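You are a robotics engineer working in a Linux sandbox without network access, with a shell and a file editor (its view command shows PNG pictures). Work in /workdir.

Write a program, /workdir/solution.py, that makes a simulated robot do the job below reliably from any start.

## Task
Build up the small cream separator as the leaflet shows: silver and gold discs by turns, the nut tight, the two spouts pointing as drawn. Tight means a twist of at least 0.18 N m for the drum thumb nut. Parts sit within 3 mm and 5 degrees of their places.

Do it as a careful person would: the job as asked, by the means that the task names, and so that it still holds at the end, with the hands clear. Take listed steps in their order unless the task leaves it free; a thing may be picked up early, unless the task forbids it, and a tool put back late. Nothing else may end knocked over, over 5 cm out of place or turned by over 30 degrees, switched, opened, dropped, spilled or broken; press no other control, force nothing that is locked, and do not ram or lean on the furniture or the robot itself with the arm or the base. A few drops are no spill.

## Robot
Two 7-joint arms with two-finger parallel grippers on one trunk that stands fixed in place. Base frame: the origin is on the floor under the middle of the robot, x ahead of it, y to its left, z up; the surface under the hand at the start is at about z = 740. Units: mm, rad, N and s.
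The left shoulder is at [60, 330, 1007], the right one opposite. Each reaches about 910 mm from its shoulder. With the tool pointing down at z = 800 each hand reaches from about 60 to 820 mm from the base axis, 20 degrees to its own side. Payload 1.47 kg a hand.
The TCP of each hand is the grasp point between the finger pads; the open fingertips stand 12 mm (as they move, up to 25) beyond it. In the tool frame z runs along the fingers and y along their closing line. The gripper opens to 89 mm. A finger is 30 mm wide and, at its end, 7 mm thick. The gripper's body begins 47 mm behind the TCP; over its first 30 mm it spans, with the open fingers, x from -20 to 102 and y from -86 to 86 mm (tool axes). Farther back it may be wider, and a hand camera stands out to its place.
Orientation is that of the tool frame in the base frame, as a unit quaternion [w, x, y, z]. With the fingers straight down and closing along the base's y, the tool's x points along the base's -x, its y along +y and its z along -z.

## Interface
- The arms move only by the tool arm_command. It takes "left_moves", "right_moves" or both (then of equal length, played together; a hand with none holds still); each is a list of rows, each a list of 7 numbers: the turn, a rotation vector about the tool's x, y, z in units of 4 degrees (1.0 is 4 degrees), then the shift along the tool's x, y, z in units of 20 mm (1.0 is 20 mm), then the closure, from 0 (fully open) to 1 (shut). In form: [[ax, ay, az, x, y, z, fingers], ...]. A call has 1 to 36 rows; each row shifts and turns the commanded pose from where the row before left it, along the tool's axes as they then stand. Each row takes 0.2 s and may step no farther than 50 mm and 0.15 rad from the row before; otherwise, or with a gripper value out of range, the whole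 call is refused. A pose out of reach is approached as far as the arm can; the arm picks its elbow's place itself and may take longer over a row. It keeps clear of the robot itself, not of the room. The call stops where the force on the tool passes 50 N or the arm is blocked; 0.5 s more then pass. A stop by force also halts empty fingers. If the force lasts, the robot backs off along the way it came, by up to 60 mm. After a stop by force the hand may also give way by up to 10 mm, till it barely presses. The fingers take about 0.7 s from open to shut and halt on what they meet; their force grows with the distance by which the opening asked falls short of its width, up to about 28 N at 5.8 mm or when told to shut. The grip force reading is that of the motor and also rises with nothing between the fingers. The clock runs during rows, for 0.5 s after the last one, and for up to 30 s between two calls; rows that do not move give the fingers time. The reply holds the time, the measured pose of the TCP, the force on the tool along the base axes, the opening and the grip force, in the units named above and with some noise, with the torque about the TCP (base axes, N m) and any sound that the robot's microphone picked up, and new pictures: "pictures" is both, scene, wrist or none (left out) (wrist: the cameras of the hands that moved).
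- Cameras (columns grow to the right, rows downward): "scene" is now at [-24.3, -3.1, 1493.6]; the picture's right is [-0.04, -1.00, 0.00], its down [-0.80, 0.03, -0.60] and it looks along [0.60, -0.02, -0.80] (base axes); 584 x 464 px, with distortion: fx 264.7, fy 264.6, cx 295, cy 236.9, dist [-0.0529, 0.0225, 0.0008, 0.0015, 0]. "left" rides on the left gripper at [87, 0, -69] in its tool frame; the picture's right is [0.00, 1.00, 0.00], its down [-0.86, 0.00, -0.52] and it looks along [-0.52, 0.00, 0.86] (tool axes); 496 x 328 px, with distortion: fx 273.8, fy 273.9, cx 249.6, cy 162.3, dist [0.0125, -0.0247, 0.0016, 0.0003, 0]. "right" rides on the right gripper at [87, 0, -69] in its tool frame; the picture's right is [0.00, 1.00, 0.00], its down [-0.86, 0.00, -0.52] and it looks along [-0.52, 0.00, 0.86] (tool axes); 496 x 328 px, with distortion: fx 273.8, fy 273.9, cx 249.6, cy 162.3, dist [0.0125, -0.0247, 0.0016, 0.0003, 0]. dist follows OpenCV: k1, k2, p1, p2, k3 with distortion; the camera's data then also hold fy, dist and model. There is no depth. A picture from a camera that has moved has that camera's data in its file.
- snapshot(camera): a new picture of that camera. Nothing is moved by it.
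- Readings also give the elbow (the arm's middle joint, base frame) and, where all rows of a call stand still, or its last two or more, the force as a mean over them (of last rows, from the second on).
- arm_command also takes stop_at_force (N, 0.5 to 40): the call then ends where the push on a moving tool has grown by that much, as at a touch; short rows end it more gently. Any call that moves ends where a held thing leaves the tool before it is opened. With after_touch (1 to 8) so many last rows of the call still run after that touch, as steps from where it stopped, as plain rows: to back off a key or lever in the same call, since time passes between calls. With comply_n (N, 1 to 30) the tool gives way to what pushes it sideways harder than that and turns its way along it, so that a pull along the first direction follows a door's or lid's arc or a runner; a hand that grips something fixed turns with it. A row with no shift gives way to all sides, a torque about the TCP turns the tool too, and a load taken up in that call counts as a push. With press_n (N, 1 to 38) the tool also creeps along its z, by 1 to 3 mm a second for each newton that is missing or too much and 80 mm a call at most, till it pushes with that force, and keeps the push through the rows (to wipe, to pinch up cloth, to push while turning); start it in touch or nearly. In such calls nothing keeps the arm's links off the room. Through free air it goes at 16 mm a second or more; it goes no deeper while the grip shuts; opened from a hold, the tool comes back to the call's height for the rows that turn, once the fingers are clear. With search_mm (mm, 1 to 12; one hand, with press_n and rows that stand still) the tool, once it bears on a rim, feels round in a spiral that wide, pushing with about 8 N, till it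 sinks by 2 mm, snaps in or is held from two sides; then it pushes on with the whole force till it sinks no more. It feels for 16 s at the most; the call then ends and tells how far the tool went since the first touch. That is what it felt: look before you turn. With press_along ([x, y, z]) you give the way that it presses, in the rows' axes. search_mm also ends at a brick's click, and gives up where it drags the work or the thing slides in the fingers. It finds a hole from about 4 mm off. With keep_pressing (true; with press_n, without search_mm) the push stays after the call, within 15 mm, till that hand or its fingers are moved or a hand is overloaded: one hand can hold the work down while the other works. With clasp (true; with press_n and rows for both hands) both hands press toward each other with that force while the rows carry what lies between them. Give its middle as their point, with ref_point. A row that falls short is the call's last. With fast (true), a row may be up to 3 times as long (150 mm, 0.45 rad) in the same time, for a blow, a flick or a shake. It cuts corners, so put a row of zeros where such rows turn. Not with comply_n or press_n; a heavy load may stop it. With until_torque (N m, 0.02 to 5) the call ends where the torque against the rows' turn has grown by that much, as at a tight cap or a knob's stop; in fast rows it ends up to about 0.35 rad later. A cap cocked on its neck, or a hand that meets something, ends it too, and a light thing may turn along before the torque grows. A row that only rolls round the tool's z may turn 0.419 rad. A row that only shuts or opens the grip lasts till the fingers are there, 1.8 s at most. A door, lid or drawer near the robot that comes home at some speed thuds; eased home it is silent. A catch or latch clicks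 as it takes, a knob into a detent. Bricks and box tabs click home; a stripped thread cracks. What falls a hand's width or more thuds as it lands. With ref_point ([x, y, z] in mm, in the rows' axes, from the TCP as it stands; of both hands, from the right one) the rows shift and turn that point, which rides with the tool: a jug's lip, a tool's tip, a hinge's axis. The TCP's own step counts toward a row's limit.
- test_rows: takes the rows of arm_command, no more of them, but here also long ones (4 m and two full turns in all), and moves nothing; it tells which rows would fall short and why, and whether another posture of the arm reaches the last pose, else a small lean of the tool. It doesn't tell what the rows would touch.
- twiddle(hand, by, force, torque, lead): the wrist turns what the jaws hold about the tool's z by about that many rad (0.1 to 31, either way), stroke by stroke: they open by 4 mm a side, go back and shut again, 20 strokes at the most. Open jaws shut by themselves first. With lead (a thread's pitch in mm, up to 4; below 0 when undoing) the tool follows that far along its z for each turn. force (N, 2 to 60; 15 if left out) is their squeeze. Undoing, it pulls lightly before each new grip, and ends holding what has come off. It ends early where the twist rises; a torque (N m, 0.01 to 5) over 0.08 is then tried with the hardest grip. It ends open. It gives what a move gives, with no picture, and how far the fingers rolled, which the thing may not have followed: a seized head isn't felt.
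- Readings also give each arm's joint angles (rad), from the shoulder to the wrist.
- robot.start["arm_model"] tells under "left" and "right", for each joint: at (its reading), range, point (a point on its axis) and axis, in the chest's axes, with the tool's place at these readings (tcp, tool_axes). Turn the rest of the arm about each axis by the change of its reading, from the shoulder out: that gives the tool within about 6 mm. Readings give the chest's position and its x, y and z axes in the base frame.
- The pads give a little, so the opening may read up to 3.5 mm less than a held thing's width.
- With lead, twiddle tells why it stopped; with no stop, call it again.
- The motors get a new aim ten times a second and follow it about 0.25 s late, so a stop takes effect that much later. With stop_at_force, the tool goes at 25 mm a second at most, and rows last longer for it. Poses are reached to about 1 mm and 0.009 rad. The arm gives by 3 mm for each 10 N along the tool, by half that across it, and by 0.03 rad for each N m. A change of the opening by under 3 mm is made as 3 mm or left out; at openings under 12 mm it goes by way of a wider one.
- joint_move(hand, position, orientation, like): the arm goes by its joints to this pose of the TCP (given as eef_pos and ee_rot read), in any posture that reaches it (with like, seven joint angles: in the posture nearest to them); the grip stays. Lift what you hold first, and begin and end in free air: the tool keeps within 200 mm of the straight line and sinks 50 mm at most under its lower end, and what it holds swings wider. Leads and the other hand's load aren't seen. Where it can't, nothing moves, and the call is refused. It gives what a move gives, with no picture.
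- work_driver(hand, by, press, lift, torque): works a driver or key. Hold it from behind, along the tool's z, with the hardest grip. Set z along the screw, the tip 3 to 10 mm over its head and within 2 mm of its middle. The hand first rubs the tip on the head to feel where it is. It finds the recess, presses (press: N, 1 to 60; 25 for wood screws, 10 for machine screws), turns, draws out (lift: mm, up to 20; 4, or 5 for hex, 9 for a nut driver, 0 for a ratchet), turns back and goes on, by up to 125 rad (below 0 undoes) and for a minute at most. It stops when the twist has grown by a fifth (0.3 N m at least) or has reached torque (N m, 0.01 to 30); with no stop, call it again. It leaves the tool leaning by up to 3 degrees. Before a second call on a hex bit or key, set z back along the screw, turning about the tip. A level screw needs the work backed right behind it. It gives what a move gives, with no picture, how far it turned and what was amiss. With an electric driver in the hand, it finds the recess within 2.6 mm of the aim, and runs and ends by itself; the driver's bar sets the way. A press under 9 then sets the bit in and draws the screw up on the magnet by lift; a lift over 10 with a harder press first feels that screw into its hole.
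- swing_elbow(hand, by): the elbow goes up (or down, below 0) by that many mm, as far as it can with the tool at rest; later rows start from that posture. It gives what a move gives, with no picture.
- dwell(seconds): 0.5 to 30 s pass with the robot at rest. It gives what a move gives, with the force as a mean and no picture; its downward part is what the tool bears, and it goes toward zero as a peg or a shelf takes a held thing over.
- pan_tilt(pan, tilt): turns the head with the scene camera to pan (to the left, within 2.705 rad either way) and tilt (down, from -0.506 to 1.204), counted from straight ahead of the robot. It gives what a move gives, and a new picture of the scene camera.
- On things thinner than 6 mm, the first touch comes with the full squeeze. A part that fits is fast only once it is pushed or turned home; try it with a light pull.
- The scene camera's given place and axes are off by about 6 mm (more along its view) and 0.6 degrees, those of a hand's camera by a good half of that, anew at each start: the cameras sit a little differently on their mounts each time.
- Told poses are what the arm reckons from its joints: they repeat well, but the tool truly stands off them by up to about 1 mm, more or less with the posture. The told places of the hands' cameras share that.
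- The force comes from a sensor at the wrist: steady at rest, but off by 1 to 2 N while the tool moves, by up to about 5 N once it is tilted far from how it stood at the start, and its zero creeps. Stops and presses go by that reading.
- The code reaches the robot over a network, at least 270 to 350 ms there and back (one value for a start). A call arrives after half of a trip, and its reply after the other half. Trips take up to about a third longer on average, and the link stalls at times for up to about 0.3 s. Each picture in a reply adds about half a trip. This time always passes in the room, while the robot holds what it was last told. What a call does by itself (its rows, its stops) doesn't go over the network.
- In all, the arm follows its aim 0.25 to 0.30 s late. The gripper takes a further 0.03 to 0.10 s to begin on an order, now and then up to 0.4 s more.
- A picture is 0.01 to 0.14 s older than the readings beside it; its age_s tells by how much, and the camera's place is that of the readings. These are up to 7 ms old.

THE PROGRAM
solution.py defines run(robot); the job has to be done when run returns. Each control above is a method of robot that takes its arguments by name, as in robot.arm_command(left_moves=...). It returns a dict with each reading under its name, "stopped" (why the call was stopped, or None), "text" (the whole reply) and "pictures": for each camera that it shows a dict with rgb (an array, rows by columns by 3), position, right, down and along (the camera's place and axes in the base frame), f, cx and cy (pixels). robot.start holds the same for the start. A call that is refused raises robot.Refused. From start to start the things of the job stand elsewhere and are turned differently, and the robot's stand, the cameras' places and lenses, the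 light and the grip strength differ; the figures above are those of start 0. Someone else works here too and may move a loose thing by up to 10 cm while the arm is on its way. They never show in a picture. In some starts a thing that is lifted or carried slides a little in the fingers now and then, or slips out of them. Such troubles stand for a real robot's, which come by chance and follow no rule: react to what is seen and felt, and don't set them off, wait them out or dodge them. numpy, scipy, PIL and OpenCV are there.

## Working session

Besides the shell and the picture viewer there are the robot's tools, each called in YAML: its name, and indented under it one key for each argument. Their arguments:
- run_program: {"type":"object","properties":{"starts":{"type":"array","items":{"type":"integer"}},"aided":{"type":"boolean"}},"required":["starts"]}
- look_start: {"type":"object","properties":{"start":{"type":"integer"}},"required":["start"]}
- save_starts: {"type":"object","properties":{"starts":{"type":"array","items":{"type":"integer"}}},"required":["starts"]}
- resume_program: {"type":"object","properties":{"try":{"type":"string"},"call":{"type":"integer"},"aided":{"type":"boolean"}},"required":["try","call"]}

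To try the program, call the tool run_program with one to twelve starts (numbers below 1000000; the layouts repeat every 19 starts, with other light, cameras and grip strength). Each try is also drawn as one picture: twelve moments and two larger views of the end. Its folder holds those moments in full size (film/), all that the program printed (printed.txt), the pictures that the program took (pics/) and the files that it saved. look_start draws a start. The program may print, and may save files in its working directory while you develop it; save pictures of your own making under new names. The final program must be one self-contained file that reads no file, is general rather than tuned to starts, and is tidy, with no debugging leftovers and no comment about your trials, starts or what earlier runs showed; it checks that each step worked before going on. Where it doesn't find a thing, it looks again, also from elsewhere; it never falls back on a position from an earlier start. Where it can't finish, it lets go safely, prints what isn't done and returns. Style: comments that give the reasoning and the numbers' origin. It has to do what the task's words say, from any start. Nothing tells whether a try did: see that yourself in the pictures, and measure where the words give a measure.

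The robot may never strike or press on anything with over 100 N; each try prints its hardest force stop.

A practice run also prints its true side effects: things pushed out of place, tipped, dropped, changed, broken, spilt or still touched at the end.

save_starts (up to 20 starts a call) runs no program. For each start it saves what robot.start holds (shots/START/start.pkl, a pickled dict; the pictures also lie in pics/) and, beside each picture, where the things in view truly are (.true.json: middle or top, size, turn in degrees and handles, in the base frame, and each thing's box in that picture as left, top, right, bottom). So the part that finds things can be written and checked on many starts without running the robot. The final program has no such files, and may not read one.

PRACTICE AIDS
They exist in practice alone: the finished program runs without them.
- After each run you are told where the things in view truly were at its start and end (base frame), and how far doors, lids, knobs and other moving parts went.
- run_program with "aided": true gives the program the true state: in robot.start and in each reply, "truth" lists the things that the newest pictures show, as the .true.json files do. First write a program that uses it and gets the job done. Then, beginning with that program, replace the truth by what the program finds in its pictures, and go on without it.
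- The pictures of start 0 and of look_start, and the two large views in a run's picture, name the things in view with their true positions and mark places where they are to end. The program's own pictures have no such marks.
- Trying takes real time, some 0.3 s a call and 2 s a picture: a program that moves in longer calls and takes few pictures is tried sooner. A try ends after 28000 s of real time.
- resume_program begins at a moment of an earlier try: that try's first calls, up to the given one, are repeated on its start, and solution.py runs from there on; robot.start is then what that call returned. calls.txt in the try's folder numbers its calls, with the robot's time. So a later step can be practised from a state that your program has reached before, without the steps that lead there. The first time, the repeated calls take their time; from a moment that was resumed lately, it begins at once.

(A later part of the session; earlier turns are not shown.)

```bash
cd /workdir/dev; wc -l *.py; cat build.sh; cat p0_head.py p1_vision.py
```

```text
    25 cal1.py
    10 cal2.py
    27 col1.py
    45 core.py
    22 det1.py
    11 det2.py
    21 det3.py
     8 e1.py
    26 e2.py
    34 e3.py
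    34 e4.py
    43 fit.py
    15 g1.py
    41 g2.py
    52 g3.py
    15 geo.py
    34 hook.py
    23 kin.py
     7 leaf.py
     9 leaf2.py
    25 leaf3.py
    31 lg.py
    48 lib0.py
    14 marks.py
    55 p0_head.py
   563 p1_vision.py
   185 p2_motion.py
   174 p3_room.py
   250 p4_job.py
    14 plate.py
     6 prof.py
     7 r1.py
    11 r2.py
     9 r3.py
    26 rz.py
    19 sheet.py
  1939 total
#!/bin/sh
cd /workdir/dev; cat p[0-9]_*.py hook.py > ../solution.py; python3 -c "import ast;ast.parse(open('/workdir/solution.py').read())"
import cv2
import numpy as np
from scipy import ndimage
from scipy.spatial.transform import Rotation

TABLE = 740.0
UP = np.array([0.0, 0.0, 1.0])


class Trouble(Exception):
    """A step did not work."""


def wrap(angle, period=360.0):
    return (angle + period / 2) % period - period / 2


def toward(angle):
    """The level unit vector at this compass angle (degrees from +x to +y)."""
    angle = np.radians(angle)
    return np.stack([np.cos(angle), np.sin(angle), 0 * angle], -1)


def bearing(vector):
    return np.degrees(np.arctan2(vector[..., 1], vector[..., 0]))


def unit(vector):
    return vector / np.maximum(np.linalg.norm(vector, axis=-1, keepdims=True), 1e-9)


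def tool_axes(pose):
    """Tool axes as columns, for poses (x, y, z, heading, lean, roll).

    At zero angles the fingers point down and the camera side faces +x. A lean
    swings the fingers toward the camera side, about their closing line, so the
    pads stay upright; the heading then turns all of it about the vertical.
    """
    angles = np.asarray(pose, float)[..., 3:] * [1, -1, 1]
    return Rotation.from_euler("ZYX", angles, degrees=True).as_matrix() * [1, -1, -1]


def pose_of(point, axes, near):
    """The pose with these tool axes, its heading within half a turn of `near`."""
    heading, lean, roll = Rotation.from_matrix(axes * [1, -1, -1]).as_euler("ZYX", degrees=True)
    return np.r_[point, near + wrap(heading - near), -lean, roll]


def raised(pose, by):
    return pose + [0, 0, by, 0, 0, 0]


def finger_reach(gap):
    """How far the fingertips stand beyond the TCP: they swing on 52 mm links."""
    return np.sqrt(52.0 ** 2 - (gap / 2 - 10) ** 2) - 26.7


class Shape:
    """A turned part: its section, and the circles where it shows a crisp edge.

    Both are in (radius, height over the foot), measured in close pictures.
    """

    CELL = 0.5

    def __init__(self, sections, circles):
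        corners = np.concatenate(sections)
        self.radius, self.height = corners.max(0)
        self.circles = np.array(circles, float)
        self.solid = np.zeros((int(self.height / self.CELL) + 3, int(self.radius / self.CELL) + 3), np.uint8)
        for section in sections:
            cv2.fillPoly(self.solid, [np.round(np.array(section) / self.CELL).astype(np.int32)], 1)

    def contains(self, local):
        row = np.round(local[..., 2] / self.CELL).astype(int)
        column = np.round(np.hypot(local[..., 0], local[..., 1]) / self.CELL).astype(int)
        rows, columns = self.solid.shape
        return (row >= 0) & (self.solid[np.clip(row, 0, rows - 1), np.minimum(column, columns - 1)] > 0)

    def outline(self, spacing):
        """Points about `spacing` mm apart on the circles, their tangents and circle numbers."""
        points, tangents, numbers = [], [], []
        for number, (radius, height) in enumerate(self.circles):
            count = int(np.clip(2 * np.pi * radius / spacing, 16, 120))
            angles = (np.arange(count) + 0.5) * 360.0 / count
            points.append(radius * toward(angles) + height * UP)
            tangents.append(toward(angles + 90))
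            numbers.append(np.full(count, number))
        return np.concatenate(points), np.concatenate(tangents), np.concatenate(numbers)

    def skin(self):
        """Points spread over the faces that look up."""
        radii = np.linspace(0, self.radius - 1.5, 12)[2:]
        columns = self.solid[:, np.round(radii / self.CELL).astype(int)]
        tops = (columns * np.arange(len(columns))[:, None]).max(0) * self.CELL
        points = radii[:, None, None] * toward(np.arange(0, 360, 15.0)) + tops[:, None, None] * UP
        return points[columns.any(0)].reshape(-1, 3)


def ring(inner, outer, low, high):
    return [(inner, low), (outer, low), (outer, high), (inner, high)]


def spout(bore):
    return Shape([ring(53.7, 56.8, 6, 38.1), ring(bore, 53.5, 0, 9), ring(bore, bore + 3.1, 0, 20)],
                 [(56.8, 38.1), (53.7, 38.1), (bore + 3.1, 20), (bore, 20)])


DISC = Shape([[(7.7, 15), (12.5, 15), (27, 0), (28.1, 0), (28.1, 1.4), (13.1, 16.6), (7.7, 16.6)]],
             [(28.1, 1.4), (13.1, 16.6), (7.7, 16.6)])
SHAPES = {
    "stand": Shape([ring(53.8, 57.8, 88, 112),
                    [(0, 0), (44, 0), (36, 25), (36, 60), (57.8, 78), (57.8, 90), (0, 90)],
                    ring(0, 14.8, 88, 95), ring(0, 4.5, 93, 105)],
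                   [(57.8, 112), (53.8, 112), (14.8, 95)]),
    "tank": Shape([[(0, 0), (53.5, 0), (57, 6), (82.5, 40), (82.5, 94.5), (79.5, 94.5), (79.5, 41), (54, 10), (0, 10)],
                   ring(0, 5.5, 10, 86), ring(0, 11.8, 86, 107)],
                  [(82.5, 94.5), (79.5, 94.5), (11.8, 107)]),
    "milk": spout(37.7),
    "cream": spout(31.7),
    "chamber": Shape([ring(53.7, 56.8, 6, 44.8), ring(4.3, 53.5, 0, 19), ring(27.8, 30.9, 19, 27)],
                     [(56.8, 44.8), (53.7, 44.8), (30.9, 27), (27.8, 27), (4.3, 19)]),
    "hood": Shape([[(31, 0), (34, 0), (34, 31.5), (16, 49.5), (16, 60), (7.5, 60), (7.5, 50), (31, 30)]],
                  [(34, 31.5), (16, 60), (7.5, 60)]),
    "base": Shape([[(0, 0), (34, 0), (34, 7), (24.1, 7), (13.2, 17.5), (13.2, 19), (7, 19), (7, 67),
                    (6, 68), (6, 77.5), (5.4, 78.2), (0, 78.2)]],
                  [(34, 7), (24.1, 7.3), (13.2, 19), (5.4, 78.2)]),
    "top": Shape([[(7.7, 15), (12.5, 15), (27.5, 0), (28.7, 0), (28.7, 1.2), (13, 16), (11.3, 16),
                   (11.3, 26.8), (7.7, 26.8)]],
                 [(28.7, 1.2), (11.3, 26.8), (7.7, 26.8)]),
    "silver": DISC,
    "gold": DISC,
    "float": Shape([ring(0, 25, 0, 10), ring(0, 7, 10, 24)], [(24.9, 10), (6.9, 23.8)]),
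    "nut": Shape([ring(6.3, 13.3, 0, 12.9)], [(13.3, 12.9), (6.3, 12.9)]),
}

# Hue (degrees), least saturation and least brightness of the coloured parts; the others are grey or white.
TINTS = {"stand": (-15, 16, 0.3, 0.15), "cream": (28, 65, 0.42, 0.15), "gold": (31, 65, 0.45, 0.25),
         "nut": (24, 68, 0.3, 0.2), "top": (200, 240, 0.25, 0.15), "float": (10, 28, 0.52, 0.55),
         "chamber": (90, 170, 0.19, 0.15), "mat": (65, 175, 0.11, 0.1)}


def tinted(kind, rgb):
    """Which pixels have the colour of this kind of part, or of the mat."""
    hue, saturation, value = np.moveaxis(cv2.cvtColor(rgb / np.float32(255), cv2.COLOR_RGB2HSV), -1, 0)
    if kind not in TINTS:
        return (saturation < 0.36) & (value > 0.2) & ~(tinted("mat", rgb) & (value < 0.56))
    low, high, vivid, bright = TINTS[kind]
    return ((hue - low) % 360 < high - low) & (saturation > vivid) & (value > bright)


class Body:
    """A part at a place: the middle of its foot, its axes and, for a spout, its direction."""

    def __init__(self, kind, foot, axes=np.eye(3), yaw=None):
        self.kind, self.shape = kind, SHAPES[kind]
        self.foot, self.axes, self.yaw = np.array(foot, float), axes, yaw
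        self.merit = 0.0

    def shifted(self, step, pivot=0.0):
        """Moved by step[:3] and tipped by step[3:5] (rad) about its axis point `pivot` mm up."""
        axes = Rotation.from_rotvec([step[3], step[4], 0]).as_matrix() @ self.axes
        return Body(self.kind, self.at(pivot) + step[:3] - pivot * axes[:, 2], axes, self.yaw)

    def at(self, height):
        return self.foot + height * self.axes[:, 2]

    def world(self, local):
        return local @ self.axes.T + self.foot

    def tip_angle(self):
        return np.degrees(np.arccos(np.clip(self.axes[2, 2], -1, 1)))

    def hides(self, points, eye):
        """Which points lie behind this part. The first 2 mm are spared for its own edges."""
        local, way = (points - self.foot) @ self.axes, unit(eye - points) @ self.axes
        way[abs(way) < 1e-6] = 1e-6
        reach = self.shape.radius
        ends = (np.array([[-reach, -reach, 0], [reach, reach, self.shape.height]])[:, None] - local) / way
        enter, leave = np.maximum(ends.min(0).max(1), 2.0), ends.max(0).min(1)
        hidden = leave > enter
        if hidden.any():
            steps = enter[hidden, None] + np.arange(0, (leave - enter).max(), 1.5)
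            hidden[hidden] = self.shape.contains(local[hidden, None] + way[hidden, None] * steps[..., None]).any(1)
        return hidden


class View:
    """A picture with its camera. `mount` corrects the told camera: shift and turn in its own axes."""

    def __init__(self, picture, mount=np.zeros(6), tool=None, gap=None):
        self.picture, self.tool, self.gap = picture, tool, gap
        self.rgb = np.asarray(picture["rgb"], np.float32)
        self.focal = np.array([picture["f"], picture.get("fy", picture["f"])])
        self.centre = np.array([picture["cx"], picture["cy"]])
        self.dist = np.array(picture.get("dist", np.zeros(5)), float)
        left, _, right = np.linalg.svd(np.array([picture["right"], picture["down"], picture["along"]], float))
        self.told = left @ right
        self.remount(mount)
        self.clear, self.edge_field = self.finger_free(), None

    def remount(self, mount):
        self.eye = np.array(self.picture["position"], float) + mount[:3] @ self.told
        self.axes = Rotation.from_rotvec(mount[3:]).as_matrix().T @ self.told

    def project(self, points):
        local = (points - self.eye) @ self.axes.T
        flat = np.clip(local[..., :2] / np.maximum(local[..., 2:], 1.0), -1.6, 1.6)
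        x, y = flat[..., 0], flat[..., 1]
        k1, k2, p1, p2, k3 = self.dist
        r2 = x * x + y * y
        gain = 1 + r2 * (k1 + r2 * (k2 + r2 * k3))
        bent = np.stack([x * gain + 2 * p1 * x * y + p2 * (r2 + 2 * x * x),
                         y * gain + p1 * (r2 + 2 * y * y) + 2 * p2 * x * y], -1)
        return bent * self.focal + self.centre

    def on_level(self, pixels, height):
        """Where the rays through these pixels meet the level plane at this height."""
        flat = ((np.asarray(pixels, float) - self.centre) / self.focal).reshape(-1, 1, 2)
        flat = cv2.undistortPoints(flat, np.eye(3), self.dist).reshape(-1, 2)
        rays = np.c_[flat, np.ones(len(flat))] @ self.axes
        return self.eye + rays * ((height - self.eye[2]) / np.minimum(rays[:, 2], -1e-3))[:, None]

    def finger_free(self):
        """The pixels that neither the picture's border nor the hand's own fingers spoil."""
        clear = np.zeros(self.rgb.shape[:2], np.uint8)
        clear[3:-3, 3:-3] = 1
        if self.tool is not None:
            tip, axes = finger_reach(self.gap), tool_axes(self.tool)
            # Pad, back plate and link, each as (half width, inner y, outer y, from z, to z) and 1 mm oversize.
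            for wide, inner, outer, low, high in ((16, -1, 8, 1, -40), (11, 0, 14, -9, -40), (16, -2, 20, -36, -62)):
                for side in (-1, 1):
                    box = np.array([(x, side * (self.gap / 2 + y), tip + z)
                                    for x in (-wide, wide) for y in (inner, outer) for z in (low, high)])
                    corners = np.round(self.project(box @ axes.T + self.tool[:3])).astype(np.int32)
                    cv2.fillConvexPoly(clear, cv2.convexHull(corners), 0)
        return clear

    def sample(self, image, pixels, method=cv2.INTER_LINEAR):
        """The image's values at a two-dimensional array of pixel places; zero outside it."""
        return cv2.remap(image, pixels.astype(np.float32), None, method)

    def shows(self, points, blockers=()):
        seen = self.sample(self.clear, self.project(points)[None], cv2.INTER_NEAREST)[0] > 0
        for body in blockers:
            if seen.any():
                seen[seen] = ~body.hides(points[seen], self.eye)
        return seen

    def normals(self, points, tangents):
        along = unit(self.project(points + 0.1 * tangents) - self.project(points))
        return np.stack([along[..., 1], -along[..., 0]], -1)

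    def edges(self, points, tangents, window):
        """The colour edge within `window` pixels across each curve point: place, normal, strength."""
        pixels, normals = self.project(points), self.normals(points, tangents)
        offsets = np.arange(-window - 1.5, window + 1.51, 0.25)
        strip = self.sample(self.rgb, pixels[:, None] + normals[:, None] * offsets[:, None], cv2.INTER_CUBIC)
        slope = 4 * np.linalg.norm(ndimage.gaussian_filter1d(strip, 2, axis=1, order=1, mode="nearest"), axis=2)
        before, here, after = slope[:, :-2], slope[:, 1:-1], slope[:, 2:]
        # A near weak edge beats a far strong one, as most parts have edges a few pixels apart.
        merit = np.where((here > before) & (here >= after) & (abs(offsets[1:-1]) <= window),
                         np.sqrt(here) * np.exp(-(offsets[1:-1] / window) ** 2), 0)
        pick = np.arange(len(points)), merit.argmax(1)
        bend = np.minimum(before[pick] - 2 * here[pick] + after[pick], -1e-6)
        offset = offsets[1:-1][pick[1]] + 0.125 * np.clip((before[pick] - after[pick]) / bend, -2, 2)
        return pixels + normals * offset[:, None], normals, np.where(merit[pick] > 0, here[pick], 0)

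    def alignment(self, points, tangents, shifts=np.zeros((1, 3))):
        """For each shift of these curve points: 1 on a strong edge that runs their way, -1 across one."""
        if self.edge_field is None:
            self.edge_field = edge_field(self.rgb)
        x, y = self.normals(points, tangents).T
        found = self.sample(self.edge_field, self.project(points + shifts[:, None]))
        return found[..., 0] * (x * x - y * y) + found[..., 1] * 2 * x * y

    def scale(self, point):
        """Millimetres per pixel at this point."""
        return np.linalg.norm(point - self.eye) / self.focal[0]


def edge_field(rgb, blur=0.8):
    """Doubling the angle makes light-to-dark and dark-to-light edges alike; 4 levels a pixel count half."""
    smooth = cv2.GaussianBlur(rgb, (0, 0), blur)
    across, down = cv2.Sobel(smooth, -1, 1, 0, scale=1 / 8), cv2.Sobel(smooth, -1, 0, 1, scale=1 / 8)
    xx, yy, xy = (product @ np.ones(3, np.float32) for product in (across * across, down * down, across * down))
    size = np.sqrt(xx + yy)
    return np.dstack([xx - yy, 2 * xy]) / ((size + 4.0) * (size + 1e-3))[..., None]


UPRIGHT = 1e-4


def solve(misses, values, spread, scale):
    """Two rounds of robust Gauss-Newton; `spread` is how far each value is expected to be from zero."""
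    for _ in range(2):
< truncated lines 337-373 >
...pread, blockers=(), pivot=0.0):
    """Refine a body's place on the picture's edges. `spread`: expected error in x, y, z (mm) and tip (rad).

    Glare and blur make a part look up to 0.3 mm larger or smaller. That is
    solved for too, or it would be taken for a change of distance.
    """
    step = np.zeros(6)
    for window in (2.0, 1.4, 1.2):
        now = body.shifted(step, pivot)
        points, tangents, _, _ = visible_outline(view, now, blockers)
        if len(points) < 12:
            break
        outward = np.cross(tangents, UP)
        found, normals, strength = view.edges(now.world(points + step[5] * outward), tangents @ now.axes.T, window)
        weights = strength / (strength + 6)

        def misses(trial):
            drawn = view.project(body.shifted(trial, pivot).world(points + trial[5] * outward))
            return ((drawn - found) * normals).sum(1) * weights

        step = solve(misses, step, np.r_[spread, 0.3], window / 4)
    return body.shifted(step, pivot)


def locate(view, body, shifts, spread, blockers=(), tries=3, pivot=0.0):
    """Try these shifts of a body, refine the best few that lie well apart, and keep the one that matches best."""
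    points, tangents, _, _ = visible_outline(view, body, blockers)
    best = body.shifted(np.zeros(5))
    if len(points) < 12:
        return best
    thinned = slice(None, None, 1 + len(points) // 160)
    votes = view.alignment(body.world(points[thinned]), tangents[thinned] @ body.axes.T, shifts).mean(1)
    for _ in range(tries):
        shift = shifts[votes.argmax()]
        found = fit(view, body.shifted(np.r_[shift, 0, 0]), spread, blockers, pivot=pivot)
        found.merit = match(view, found, blockers)
        best = max(best, found, key=lambda one: one.merit)
        votes[np.linalg.norm(shifts - shift, axis=1) < 2.5] = -1
        if best.merit > 0.85 or votes.max() < 0:
            break
    return best


def calibrate(views, stand):
    """The camera's true seat on the hand, and the stand's place, from several views of the stand.

    The seat is off by some 4 mm and 0.4 degrees. Each view may also be off by
    0.3 mm of its own, because the tool stands a little off its told pose.
    """
    guesses = []
    for view in views:
        depths = np.arange(-12, 12.1, 2)[:, None, None] * unit(stand.at(105) - view.eye)
        guesses.append(locate(view, stand, (grid(14, 1.2) + depths).reshape(-1, 3), [2, 2, 2, UPRIGHT, UPRIGHT]))
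    spread = np.r_[[4.0] * 3, [0.007] * 3, 30, 30, 1.0, [0.3] * 3 * len(views)]
    values = np.zeros(len(spread))

    def placed(trial):
        for view in views:
            view.remount(trial[:6])
        return [stand.shifted(np.r_[trial[6:9] + own, 0, 0]) for own in trial[9:].reshape(-1, 3)]

    for scale in (5.0, 1.0, 0.4, 0.4):
        sights = []
        for view, guess in zip(views, guesses):
            points, tangents, _, _ = visible_outline(view, guess)
            found, normals, strength = view.edges(guess.world(points), tangents, 1.5)
            sights.append((points, found, normals * (strength / (strength + 6))[:, None]))

        def misses(trial):
            return np.concatenate([((view.project(body.world(points)) - found) * normals).sum(1)
                                   for view, body, (points, found, normals) in zip(views, placed(trial), sights)])

        values = solve(misses, values, spread, scale)
        guesses = placed(values)
    quality = min(match(view, guess) for view, guess in zip(views, guesses))
    return values[:6], stand.shifted(np.r_[values[6:9], 0, 0]), quality


def colouring(view, body, blockers=()):
    """The share of the body's visible faces that has its colour."""
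    points = body.world(body.shape.skin())
    points = points[view.shows(points, [body, *blockers])]
    if len(points) < 15:
        return 0.0
    return float(tinted(body.kind, view.sample(view.rgb, view.project(points)[None])).mean())


class Plan:
    """A picture redrawn as a plan of a level plane, where every level circle is round."""

    def __init__(self, view, low, high):
        self.view = view
        self.cell = max(1.3 * view.scale(np.r_[np.clip(view.eye[:2], low, high), TABLE]), 1.2)
        self.places = np.stack(np.meshgrid(*(np.arange(a, b, self.cell) for a, b in zip(low, high))), -1)
        self.levels, self.rings = {}, {}

    def level(self, height):
        """Colours and edge directions on the plane at this height, to the nearest 2 mm."""
        height = 2 * round(height / 2)
        if height not in self.levels:
            pixels = self.view.project(np.dstack([self.places, np.full(self.places.shape[:2], height)]))
            rgb = self.view.sample(self.view.rgb, pixels)
            clear = self.view.sample(self.view.clear, pixels, cv2.INTER_NEAREST)[..., None]
            self.levels[height] = rgb * clear, edge_field(rgb, 0.6) * clear
        return self.levels[height]

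    def offsets(self, radius):
        line = np.arange(-int(radius / self.cell) - 2, int(radius / self.cell) + 3) * self.cell
        x, y = np.meshgrid(line.astype(np.float32), line.astype(np.float32))
        return np.hypot(x, y), np.arctan2(y, x)

    @staticmethod
    def gather(image, kernel):
        return cv2.filter2D(np.ascontiguousarray(image, np.float32), -1, kernel, borderType=cv2.BORDER_CONSTANT)

    def ring_votes(self, radius, height):
        """For each place, how much of a circle round it lies on edges that run its way."""
        if (radius, height) not in self.rings:
            distance, angle = self.offsets(radius)
            band = np.maximum(1 - abs(distance - radius) / self.cell, 0)
            field = self.level(height)[1] / band.sum()
            self.rings[radius, height] = (self.gather(field[..., 0], band * np.cos(2 * angle))
                                          + self.gather(field[..., 1], band * np.sin(2 * angle)))
        return self.rings[radius, height]

    def candidates(self, kind, floor, count):
        """The likeliest places for a part of this kind that stands at the height `floor`."""
        shape = SHAPES[kind]
        radius, height = shape.circles[0]
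        distance = self.offsets(radius)[0]
        band = ((distance < radius) & (distance > 0.6 * radius)).astype(np.float32)
        colour = self.gather(tinted(kind, self.level(floor + height)[0]), band / band.sum())
        if colour.max() < 0.25:
            return []
        votes = np.mean([self.ring_votes(radius, floor + height) for radius, height in shape.circles], 0)
        votes = votes * np.minimum(colour, 0.6)
        peaks = (votes == ndimage.maximum_filter(votes, int(16 / self.cell) + 1)) & (votes > 0.1)
        order = np.argsort(-votes[peaks])[:count]
        return [Body(kind, np.r_[place, floor]) for place in self.places[peaks][order]]


# Discs rest 22 mm over the table on the shoulders of their pegs.
PEG_SHOULDER = TABLE + 22
ON_PEGS = ("silver", "gold", "top")
TROUGHS = {"milk": 135.0, "cream": -135.0}


def detect(view, kinds, low=(150, -850), high=(1100, 650)):
    """The upright parts of these kinds that a picture shows in an area, each with its merit."""
    rows, columns = view.clear.shape
    corners = view.on_level([(0, 0), (columns, 0), (0, rows), (columns, rows)], TABLE)[:, :2]
    low, high = np.maximum(low, corners.min(0) - 40), np.minimum(high, corners.max(0) + 40)
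    if (high - low).min() < 20:
        return []
    plan, found = Plan(view, low, high), []
    for kind in kinds:
        for floor in (PEG_SHOULDER, TABLE) if kind in ON_PEGS else (TABLE,):
            for guess in plan.candidates(kind, floor, 5 if kind in ON_PEGS + ('nut',) else 2):
                wide = guess.shape.radius > 50
                body = locate(view, guess, grid(9 if wide else 2, 1.0), [2, 2, 1, UPRIGHT, UPRIGHT], tries=1 + 2 * wide)
                body.merit *= min(1.0, colouring(view, body) / 0.75) * min(1.0, 0.5 + visible_outline(view, body)[3])
                if body.merit > 0.4:
                    found.append(body)
    return found


def footprint(body):
    """Upright cylinders (x, y, radius, top) that cover a standing part."""
    foot, shape = body.foot, body.shape
    radii = np.nonzero(shape.solid.any(0))[0][::-1] * shape.CELL
    tops = np.array([np.nonzero(shape.solid[:, int(r / shape.CELL):].any(1))[0][-1] * shape.CELL for r in radii])
    # Steps of up to 4 mm in height stand in for a cone.
    last = np.nonzero(np.diff(np.r_[tops // 4, -1]))[0]
    cylinders = [(*foot[:2], radii[first], foot[2] + tops[end]) for first, end in zip(np.r_[0, last[:-1] + 1], last)]
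    if body.kind in TROUGHS and body.yaw is not None:
        cylinders += [(*(foot + out * toward(body.yaw))[:2], 13, foot[2] + 20) for out in range(62, 118, 11)]
    if body.kind == "stand" and body.yaw is not None:
        # The plate's corners, the crank's hub and the handle.
        parts = np.array([(x, y, 26, 13) for x in (-33, 33) for y in (-43, 43)]
                         + [(x, 0, 17, 82) for x in (66, 84)] + [(x, 0, 15, 35) for x in (108, 122, 136)], float)
        middles = foot + turned(parts[:, :3] * [1, 1, 0], np.array([body.yaw]))[0]
        cylinders += list(np.c_[middles[:, :2], parts[:, 2], foot[2] + parts[:, 3]])
    return np.array(cylinders)


def overlap(one, other):
    """Whether two standing parts would take up the same room."""
    a, b = footprint(one)[:, None], footprint(other)
    return bool((np.linalg.norm(a[..., :2] - b[:, :2], axis=2) < a[..., 2] + b[:, 2] - 6).any())


def trough_direction(view, body, blockers=()):
    """Where a spout's trough points, and how plainly it shows (0 to 1).

    The trough is 22 mm wide, 18 mm high and reaches out to 123 mm. Its colour
    finds it, and its long top edges then give the direction to half a degree.
    """
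    def strip(angles, across, height):
        way, side = toward(angles)[:, None, None], toward(angles + 90)[:, None, None]
        local = np.arange(66.0, 119, 4)[:, None] * way + np.array(across)[:, None, None] * side + height * UP
        return (body.foot + local @ Rotation.align_vectors([body.axes[:, 2]], [UP])[0].as_matrix().T).reshape(-1, 3)

    def coloured(points):
        seen = view.shows(points, [body, *blockers])
        return (tinted(body.kind, view.sample(view.rgb, view.project(points)[None]))[0] & seen).reshape(len(angles), -1)

    angles = np.arange(0.0, 360, 2)
    flanks = coloured(strip(angles, (-22, 22), 14)).mean(1)
    shares = coloured(strip(angles, (-9, -3, 3, 9), 14)).mean(1) - 0.5 * flanks
    rough, plainness = angles[shares.argmax()], shares.max()
    angles = rough + np.arange(-5, 5.1, 0.25)
    points = strip(angles, (-11, 11), 18)
    tangents = np.repeat(toward(angles), len(points) // len(angles), axis=0)
    votes = (view.alignment(points, tangents)[0] * view.shows(points, [body, *blockers])).reshape(len(angles), -1)
    return wrap(angles[ndimage.gaussian_filter1d(votes.mean(1), 3).argmax()]), plainness


def turned(points, angles):
    """These points turned about the vertical by each of the angles: one row of points for each."""
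    x, y, z = np.asarray(points, float).T[..., None]
    return x * toward(angles)[:, None] + y * toward(angles + 90)[:, None] + z * UP


def crank_direction(views, stand):
    """Where the crank points: the foot plate's edges (108 by 128 mm) give the line, the black hub the end."""
    angles, line = np.arange(0, 360, 0.5), np.linspace(-0.9, 0.9, 12)
    plate = [(54 * end, 64 * along, 8) for end in (-1, 1) for along in line]
    plate += [(54 * along, 64 * end, 8) for end in (-1, 1) for along in line]
    edges = stand.foot + turned(plate, angles).reshape(-1, 3)
    tangents = turned([(0, 1, 0)] * 24 + [(1, 0, 0)] * 24, angles).reshape(-1, 3)
    hub = stand.foot + turned([(x, y, 76) for x in (72, 82, 92) for y in (-7, 0, 7)], angles).reshape(-1, 3)
    votes = np.zeros(len(angles))
    for view in views:
        dark = (view.sample(view.rgb, view.project(hub)[None])[0].max(1) < 75) & view.shows(hub)
        straight = np.concatenate([view.alignment(points, way)[0] * view.shows(points, [stand])
                                   for points, way in zip(np.split(edges, 4), np.split(tangents, 4))])
        dark = ndimage.uniform_filter1d(dark.reshape(len(angles), -1).mean(1), 60, mode="wrap")
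        votes += straight.reshape(len(angles), -1).mean(1) + 0.3 * dark
    return wrap(angles[ndimage.gaussian_filter1d(votes, 2, mode="wrap").argmax()])


def socket_direction(view, base, blockers=()):
    """The turn of the drum base's square socket, and how plainly it shows.

    Four red marks on the side of the flange stand over the socket's flats.
    """
    angles = np.arange(0.0, 360, 1)
    points = base.world(turned([(34.3, 0, height) for height in (1.5, 3, 4.5)], angles).reshape(-1, 3))
    red, green, _ = view.sample(view.rgb, view.project(points)[None])[0].T
    facing = (unit(view.eye - points) * unit((points - base.foot) * [1, 1, 0])).sum(1) > 0.12
    seen = (facing & view.shows(points, blockers)).reshape(360, -1).all(1)
    redness = ((red - green) / (red + green + 30)).reshape(360, -1).mean(1)
    peaks = ndimage.gaussian_filter1d(redness, 1.5, mode="wrap") - ndimage.median_filter(redness, 25, mode="wrap")
    peaks = (peaks * seen).reshape(4, 90).sum(0)
    return float(peaks.argmax()), peaks.max()


def find_leaflet(view):
    """The middle of the leaflet's lower edge and the direction in which it leans back, or None.

    It is an A3 sheet that leans by 27 degrees: paper inside its outline, mat below and beside it.
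    """
    hue, saturation, value = np.moveaxis(cv2.cvtColor(view.rgb / 255, cv2.COLOR_RGB2HSV), -1, 0)
    mat = (hue > 70) & (hue < 190) & (saturation > 0.12)
    if not mat.any():
        return None
    bright = value > 1.4 * np.median(value[mat & (saturation >= np.median(saturation[mat]))])
    paper, mat = bright & (saturation < 0.35), mat & ~bright
    maps = [cv2.GaussianBlur(mask.astype(np.float32), (0, 0), 1.0) for mask in (paper, mat)]

    def sheet(pairs):
        return [(0.454 * up, along, 0.891 * up) for along, up in pairs]

    row = np.linspace(-195, 195, 14)
    inside = sheet([(along, 10) for along in row] + [(end * 202, up) for end in (-1, 1) for up in (25, 60, 95, 130)])
    outside = [(-14, along, 0) for along in row] + sheet([(end * 224, up) for end in (-1, 1) for up in (5, 20, 35, 50)])
    best = (0.0, np.array([750.0, -100.0, TABLE]), 0.0)
    for reach, step, swing, turn in ((480, 12, 40, 4), (15, 3, 5, 1)):
        places = best[1] + grid(reach, step)
        for angle in best[2] + np.arange(-swing, swing + 1, turn):
            both = [view.sample(image, view.project(places[:, None] + turned(points, np.array([angle]))))
                    for image, points in zip(maps, (inside, outside))]
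            votes = (both[0] * both[1]).mean(1)
            if votes.max() > best[0]:
                best = (votes.max(), places[votes.argmax()], angle)
    return best[1:] if best[0] > 0.35 else None
```

```bash
cd /workdir/dev; cat p2_motion.py p3_room.py
```

```text
OPEN = 89.0
CAMERA = np.array([87.0, 0.0, -69.0])
SIGHT = np.array([-0.518, 0.0, 0.8555])
FINGER_BALLS = 6


def between(way, step, turn):
    """Poses along the legs of `way`, at most `step` mm and `turn` degrees apart, without the first."""
    poses = []
    for start, end in zip(way[:-1], way[1:]):
        change = end - start
        count = int(np.ceil(max(np.linalg.norm(change[:3]) / step, abs(change[3:]).sum() / turn, 1e-6)))
        poses.extend(start + change * (k + 1) / count for k in range(count))
    return np.array(poses)


def hand_balls(gap):
    """Balls (x, y, z, radius in tool axes) that cover the hand; the first FINGER_BALLS are its fingers."""
    tip, half = finger_reach(gap), gap / 2
    pairs = [(10, half + 3.5, tip - 5, 6), (-10, half + 3.5, tip - 5, 6), (0, half + 6, tip - 22, 15),
             (0, half + 8, tip - 45, 14), (0, 40 + 0.42 * gap, -45 - 0.27 * gap, 13),
             (0, 27, -72, 29), (0, 18, -115, 38)]
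    singles = [(0, 0, -72, 28), (0, 0, -160, 44), (0, 0, -205, 45), (0, 0, -250, 52),
               (93, 0, -83, 23), (60, 0, -105, 10)]
    return np.array([(x, side * y, z, r) for x, y, z, r in pairs for side in (-1, 1)] + singles, float)


class Hand:
    """One arm: where it can go, and the calls that move it."""

    def __init__(self, link, name):
        self.link, self.name = link, name
        self.side = 1 if name == "left" else -1
        start = link.robot.start
        self.shoulder = (np.array(start["chest position"], float)
                         + np.array(start["arm_model"][name]["point"][0]) @ np.array(start["chest axes"]))
        self.mount = np.zeros(6)
        self.opening, self.load = OPEN, None
        self.aim = self.pose()

    def read(self, what):
        return np.array(self.link.last[f"{self.name}_{what}"], float)

    def pose(self):
        point = self.read("eef_pos")
        axes = Rotation.from_quat(np.roll(self.read("ee_rot"), -1)).as_matrix()
        return pose_of(point, axes, self.outward(point))

    def gap(self):
        return float(self.read("finger_gap"))

    def outward(self, point):
        """The heading straight away from the shoulder, where the last joint is in mid range."""
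        return bearing(point[..., :3] - self.shoulder)

    def posture(self, poses):
        """Wrist, elbow, the wrist's bend and the last joint's turn, with the elbow up.

        From arm_model: the wrist lies 247 mm behind the TCP and 76 mm off the
        tool's axis, the upper arm is 298 mm long, the forearm 351 mm, and the
        forearm's own axis dips by 12.75 degrees from that line.
        """
        axes = tool_axes(poses)
        along, behind = axes[..., 2], poses[:, :3] - 247 * axes[..., 2]
        forearm = unit(behind - self.shoulder)
        for _ in range(3):
            across = forearm - along * (forearm * along).sum(1, keepdims=True)
            wrists = behind - 76 * unit(across)
            span = wrists - self.shoulder
            length = np.clip(np.linalg.norm(span, axis=1), 100, 648)
            dip = (np.arcsin(unit(span)[:, 2])
                   - np.arccos((length ** 2 + 351 ** 2 - 298 ** 2) / (2 * 351 * length)))[:, None]
            level = toward(bearing(span))
            elbows = wrists - 351 * (level * np.cos(dip) + UP * np.sin(dip))
            forearm = level * np.cos(dip - 0.2225) + UP * np.sin(dip - 0.2225)
        turn = np.degrees(np.arccos(np.clip((unit(across) * axes[..., 0]).sum(1), -1, 1)))
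        return wrists, elbows, np.linalg.norm(across, axis=1), turn

    def slack(self, poses, passing=False):
        """How many mm of reach are left; negative where a pose is not to be used.

        Shoulder to wrist spans 180 to 648 mm and the last joint 175 degrees each
        way. The ends are shunned, and so is the far side of the table, where the
        other arm waits. A straight wrist may flip over, so it is only passed through.
        """
        wrists, _, bend, turn = self.posture(poses)
        span = np.linalg.norm(wrists - self.shoulder, axis=1)
        limits = [640 - span, span - 235, 3 * (150 - abs(poses[:, 3] - self.outward(poses))),
                  330 + self.side * poses[:, 1]]
        return np.minimum.reduce(limits if passing else limits + [3 * (150 - turn), 200 * (bend - 0.25)])

    def balls(self, poses, gap):
        """Middles and radii of balls that cover the hand and the forearm."""
        local = hand_balls(gap)
        middles = poses[:, None, :3] + np.einsum("nij,kj->nki", tool_axes(poses), local[:, :3])
        wrists, elbows = self.posture(poses)[:2]
        forearm = wrists[:, None] + (elbows - wrists)[:, None] * np.array([0, 0.2, 0.4, 0.6])[:, None]
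        return np.concatenate([middles, forearm], 1), np.r_[local[:, 3], np.full(4, 55.0)]

    def command(self, poses, **options):
        """Send rows through these poses. True if nothing stopped them or kept them short."""
        closure = float(np.clip(1 - self.opening / OPEN, 0, 1))
        chain = np.vstack([self.aim, poses])
        axes = tool_axes(chain)
        turns = Rotation.from_matrix(axes[:-1].transpose(0, 2, 1) @ axes[1:]).as_rotvec(degrees=True)
        shifts = np.einsum("nji,nj->ni", axes[:-1], np.diff(chain[:, :3], axis=0))
        rows = np.c_[turns / 4, shifts / 20, np.full(len(turns), closure)].tolist()
        for first in range(0, len(rows), 36):
            now = {key: value for key, value in options.items() if key != "pictures" or first + 36 >= len(rows)}
            reply = self.link.call("arm_command", **{f"{self.name}_moves": rows[first:first + 36]}, **now)
            if reply["stopped"] or "out of reach" in reply["text"]:
                self.aim = self.pose()
                return False
        # The joints stick by up to half a millimetre, so a reading corrects the aim only in part.
        drift = self.pose() - chain[-1]
        drift[3] = wrap(drift[3])
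        self.aim = chain[-1] + (drift if "press_n" in options or "comply_n" in options else 0.25 * drift)
        return True

    def move(self, *way, step=35.0, settle=2, **options):
        """Go through these poses. Still rows at the end let the arm catch up with its aim."""
        poses = between([self.aim, *way], step, 7.5)
        return self.command(np.vstack([poses] + [poses[-1]] * settle), **options)

    def set_opening(self, opening):
        self.opening = min(opening, OPEN)
        self.command(np.array([self.aim] * 2))

    def carried(self, pose):
        """The held part, were the tool at this pose."""
        axes = tool_axes(pose)
        yaw = None if self.load.yaw is None else wrap(self.load.yaw + pose[3])
        return Body(self.load.kind, pose[:3] + axes @ self.load.foot, axes @ self.load.axes, yaw)

    def hold(self, body, pose):
        """Note that this body rides with the tool, which stands at this pose."""
        axes = tool_axes(pose)
        yaw = None if body.yaw is None else body.yaw - pose[3]
        self.load = Body(body.kind, (body.foot - pose[:3]) @ axes, axes.T @ body.axes, yaw)

    def view(self):
        """What the hand's camera sees: the last reply's picture if there is one, else a new one."""
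        pictures = self.link.last.get("pictures") or {}
        if self.name not in pictures:
            pictures = self.link.call("snapshot", camera=self.name)["pictures"]
        return View(pictures[self.name], self.mount, self.pose(), self.gap())

    def sighting(self, point, distance, heading, lean):
        """The pose whose camera looks straight at a point from this far."""
        pose = np.r_[0, 0, 0, heading, lean, 0.0]
        pose[:3] = point - tool_axes(pose) @ (CAMERA + distance * SIGHT)
        return pose

    def home(self):
        """Beside the work and 300 mm over the table, out of the other arm's way."""
        return np.r_[self.shoulder[:2] + (280, self.side * 230), TABLE + 330, self.side * 40, 0, 0]

    def wound_up(self):
        """Whether the elbow has sunk or the wrist has rolled far from their easy places."""
        joints = np.degrees(self.read("joint angles"))
        swing = self.side * (self.aim[3] - self.outward(self.aim))
        return self.read("elbow")[2] < TABLE + 350 or abs(joints[4]) > 110 or abs(joints[6] + swing) > 80

    def unwind(self, pose):
        """Go there by the joints, into the posture with the elbow up and the last joint centred."""
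        angle = -self.side * np.radians(self.outward(pose))
        swing = self.side * np.radians(pose[3] - self.outward(pose))
        quaternion = np.roll(Rotation.from_matrix(tool_axes(pose)).as_quat(), 1)
        self.link.call("joint_move", hand=self.name, position=pose[:3].tolist(), orientation=quaternion.tolist(),
                       like=[angle, 0.0, 0.0, 2.0, 0.0, 1.2, swing])
        self.aim = self.pose()


class Link:
    """The robot, and the newest of each of its readings."""

    def __init__(self, robot):
        self.robot, self.last = robot, dict(robot.start)

    def call(self, control, **arguments):
        reply = getattr(self.robot, control)(**arguments)
        self.last = {**self.last, "pictures": {}, **reply}
        return reply


def apart(middles, radii, cylinders):
    """For each pose (first axis), the least distance between its balls and upright cylinders."""
    if len(cylinders) == 0:
        return np.full(len(middles), 1e3)
    beside = np.hypot(middles[..., 0, None] - cylinders[:, 0], middles[..., 1, None] - cylinders[:, 1]) - cylinders[:, 2]
    above = middles[..., 2, None] - cylinders[:, 3]
    distance = np.where((beside > 0) & (above > 0), np.hypot(beside, above), np.maximum(beside, above))
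    return (distance.min(2) - radii).min(1)


class Room:
    """What stands on the table, and the ways past it."""

    def __init__(self):
        self.stack, self.loose, self.pegs = [], [], []
        self.leaflet = np.zeros((0, 4))
        self.surveyed = False

    def note_leaflet(self, middle, angle):
        """Rows of posts that rise with the sheet; 25 mm are added for the head camera's error."""
        posts = np.array([(back, along, 0) for back in (15, 45, 75, 105, 135) for along in range(-200, 201, 50)], float)
        tops = TABLE + np.minimum((posts[:, 0] + 30) / 0.51, 280)
        self.leaflet = np.c_[(middle + turned(posts, np.array([angle]))[0])[:, :2], np.full(len(posts), 40), tops]

    def cylinders(self, without=()):
        """Everything but these bodies. Until the parts are known, the whole table counts as full."""
        found = [self.leaflet] + [footprint(body) for body in self.stack + self.loose if body not in without]
        found += [[(*peg[:2], 7, TABLE + 41), (*peg[:2], 56, TABLE + 12)] for peg in self.pegs
                  if not any(np.linalg.norm(body.foot[:2] - peg[:2]) < 20 for body in without)]
        if not self.surveyed:
            found.append([(600, 0, 2000, TABLE + 112)])
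        return np.vstack(found)

    def clearance(self, hand, poses, gap, near=(), load=None):
        """The least distance from the hand to anything, for each pose. The fingers may be at the bodies `near`."""
        middles, radii = hand.balls(poses, gap)
        body, fingers = slice(FINGER_BALLS, None), slice(FINGER_BALLS)
        distances = [apart(middles[:, body], radii[body], self.cylinders()) + 5,
                     (middles[:, body, 2] - radii[body]).min(1) - TABLE,
                     apart(middles[:, fingers], radii[fingers], self.cylinders(near))]
        if not near:
            distances.append((middles[:, fingers, 2] - radii[fingers]).min(1) - TABLE)
        if load is not None:
            feet = poses[:, :3] + tool_axes(poses) @ load.foot
            others = self.cylinders(near)
            others[:, 2] += load.shape.radius
            distances.append(apart(feet[:, None], 0, others))
            if load.kind in TROUGHS:
                trough = feet[:, None] + toward(load.yaw + poses[:, 3])[:, None] * np.array([70, 90, 110])[:, None]
                distances.append(apart(trough + 18 * UP, 14, self.cylinders(near)))
        return np.minimum.reduce(distances)

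    def route(self, hand, start, goal, gap, load=None):
        """The shortest of some up-across-down ways that is in reach and keeps 20 mm off everything, or None."""
        rises = (0, 30, 60, 100, 150, 210, 280)
        middle = (start + goal) / 2
        inward = np.r_[-toward(hand.outward(middle)), 0, 0, 0]
        stops = [None] + [raised(middle, up) + back * inward for up in (60, 160, 260) for back in (-90, 0, 110)]
        ends = self.clearance(hand, np.array([start, goal]), gap, load=load)
        least = min(0, hand.slack(np.array([start, goal]), True).min() - 1)
        tested = {}

        def free(a, b, margin):
            key = (a.tobytes(), b.tobytes(), margin)
            if key not in tested:
                poses = between([a, b], 20, 10)
                tested[key] = (hand.slack(poses, True).min() >= least
                               and self.clearance(hand, poses, gap, load=load).min() >= margin)
            return tested[key]

        ways = [[start, raised(start, up), *([] if stop is None else [stop]), raised(goal, down), goal]
                for up in rises for down in rises for stop in stops]
        ways.sort(key=lambda way: np.linalg.norm(np.diff(way, axis=0)[:, :3], axis=1).sum() + 20 * len(way))
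        for across in (20, 8):
            for way in ways:
                margins = [min(ends[0] - 2, 0)] + [across] * (len(way) - 3) + [min(ends[1] - 2, 0)]
                if all(free(a, b, margin) for a, b, margin in zip(way[:-1], way[1:], margins)):
                    return way[1:]
        return None


class Grip:
    """How a kind of part is held (mm, degrees).

    width: between the pads. spare: how much wider they come down. low: the
    lowest finger corner over the part's foot. depth: how far behind the
    fingertips the part's axis crosses the pads. aside: from that axis to the
    TCP, for a wall that is pinched. lean: the most that the tool may lean.
    """

    def __init__(self, width, spare, low, depth, lean, aside=0.0):
        self.width, self.opening, self.low, self.depth = width, min(width + spare, OPEN), low, depth
        self.lean, self.aside = lean, aside

    def height(self, lean):
        """The height of the held point over the foot, and how far toward the pad's low corner it lies."""
        back = -6 * min(1.0, lean / 15)
        return self.low + self.depth * np.cos(np.radians(lean)) + (15 + back) * np.sin(np.radians(lean)), back

    def poses(self, foot, headings, lean, side):
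        height, back = self.height(lean)
        poses = np.zeros((len(headings), 6))
        poses[:, 3], poses[:, 4] = headings, lean
        poses[:, :3] = foot + height * UP - tool_axes(poses) @ [back, side * self.aside, finger_reach(self.width) - self.depth]
        return poses


DISC_GRIP = Grip(56.2, 18, -7, 5, 40)
GRIPS = {
    "base": Grip(14, 26, 44, 12, 48),
    "silver": DISC_GRIP,
    "gold": DISC_GRIP,
    "top": Grip(22.6, 24, 17, 6, 32),
    "hood": Grip(68, 20, 16, 8, 40),
    "nut": Grip(26.4, 22, 1.5, 5, 40),
    "milk": Grip(5, 19, 22.5, 8, 32, 54.3),
    "cream": Grip(5, 19, 22.5, 8, 32, 54.3),
    "chamber": Grip(5, 19, 29, 8, 32, 54.3),
    "float": Grip(14, 22, 11.5, 6, 32),
    "tank": Grip(23.6, 30, 83, 10, 52),
}
LEANS = (0, 8, 16, 24, 32, 40, 46, 52)
LOOK_RISE = 65


class Transfer:
    """One hand's way to take a part and to set it down."""

    def __init__(self, hand, pick, place, cost):
        self.hand, self.pick, self.place, self.cost = hand, pick, place, cost


def plan_transfer(room, hands, body, target, lift, period=None, upright=False):
    """The easiest transfer of a body to the place of `target`, over which it has to rise by `lift`; or None.

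    The tool keeps its lean, so the part stays upright. With a period the part
    has to end at the target's yaw, give or take whole periods.
    """
    grip, options = GRIPS[body.kind], []
    stack = room.stack if np.linalg.norm(target.foot[:2] - room.stack[0].foot[:2]) < 20 else [target]

    def costs(hand, poses, rise, gap, near):
        slack = np.minimum(hand.slack(poses), hand.slack(raised(poses, rise)))
        cost = np.full(len(poses), np.inf)
        good = slack > 3
        if good.any():
            clear = np.minimum.reduce([room.clearance(hand, raised(poses[good], up), gap, near) for up in (0, 30)])
            cost[good] = np.where(clear > 1, 0.08 * abs(poses[good, 3] - hand.outward(poses[good]))
                                  - 0.25 * np.minimum(slack[good], 35) - 2.0 * np.minimum(clear, 14), np.inf)
        return cost

    for hand in hands:
        headings = hand.outward(body.foot) + np.arange(-140.0, 141, 10)
        if period is None:
            ends = hand.outward(target.foot) + np.arange(-140.0, 141, 10)
        else:
            ends = headings + wrap(target.yaw - body.yaw, period)
            ends = ends[0] + np.arange(-360.0, 641, 10)
        turns = ends - headings[:, None]
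        allowed = True if period is None else abs(wrap(turns - (target.yaw - body.yaw), period)) < 1
        for lean in [lean for lean in LEANS if lean <= (0 if upright else grip.lean)]:
            for side in (-1, 1) if grip.aside else (0,):
                picks, places = grip.poses(body.foot, headings, lean, side), grip.poses(target.foot, ends, lean, side)
                first = costs(hand, picks, LOOK_RISE, grip.opening, [body])
                if not np.isfinite(first).any():
                    continue
                total = first[:, None] + costs(hand, places, lift, grip.width + 12, stack) + 0.02 * abs(turns)
                total = np.where(allowed, total + 0.6 * lean, np.inf)
                i, j = np.unravel_index(total.argmin(), total.shape)
                if np.isfinite(total[i, j]):
                    options.append(Transfer(hand, picks[i], places[j], total[i, j]))
    return min(options, key=lambda option: option.cost, default=None)
```

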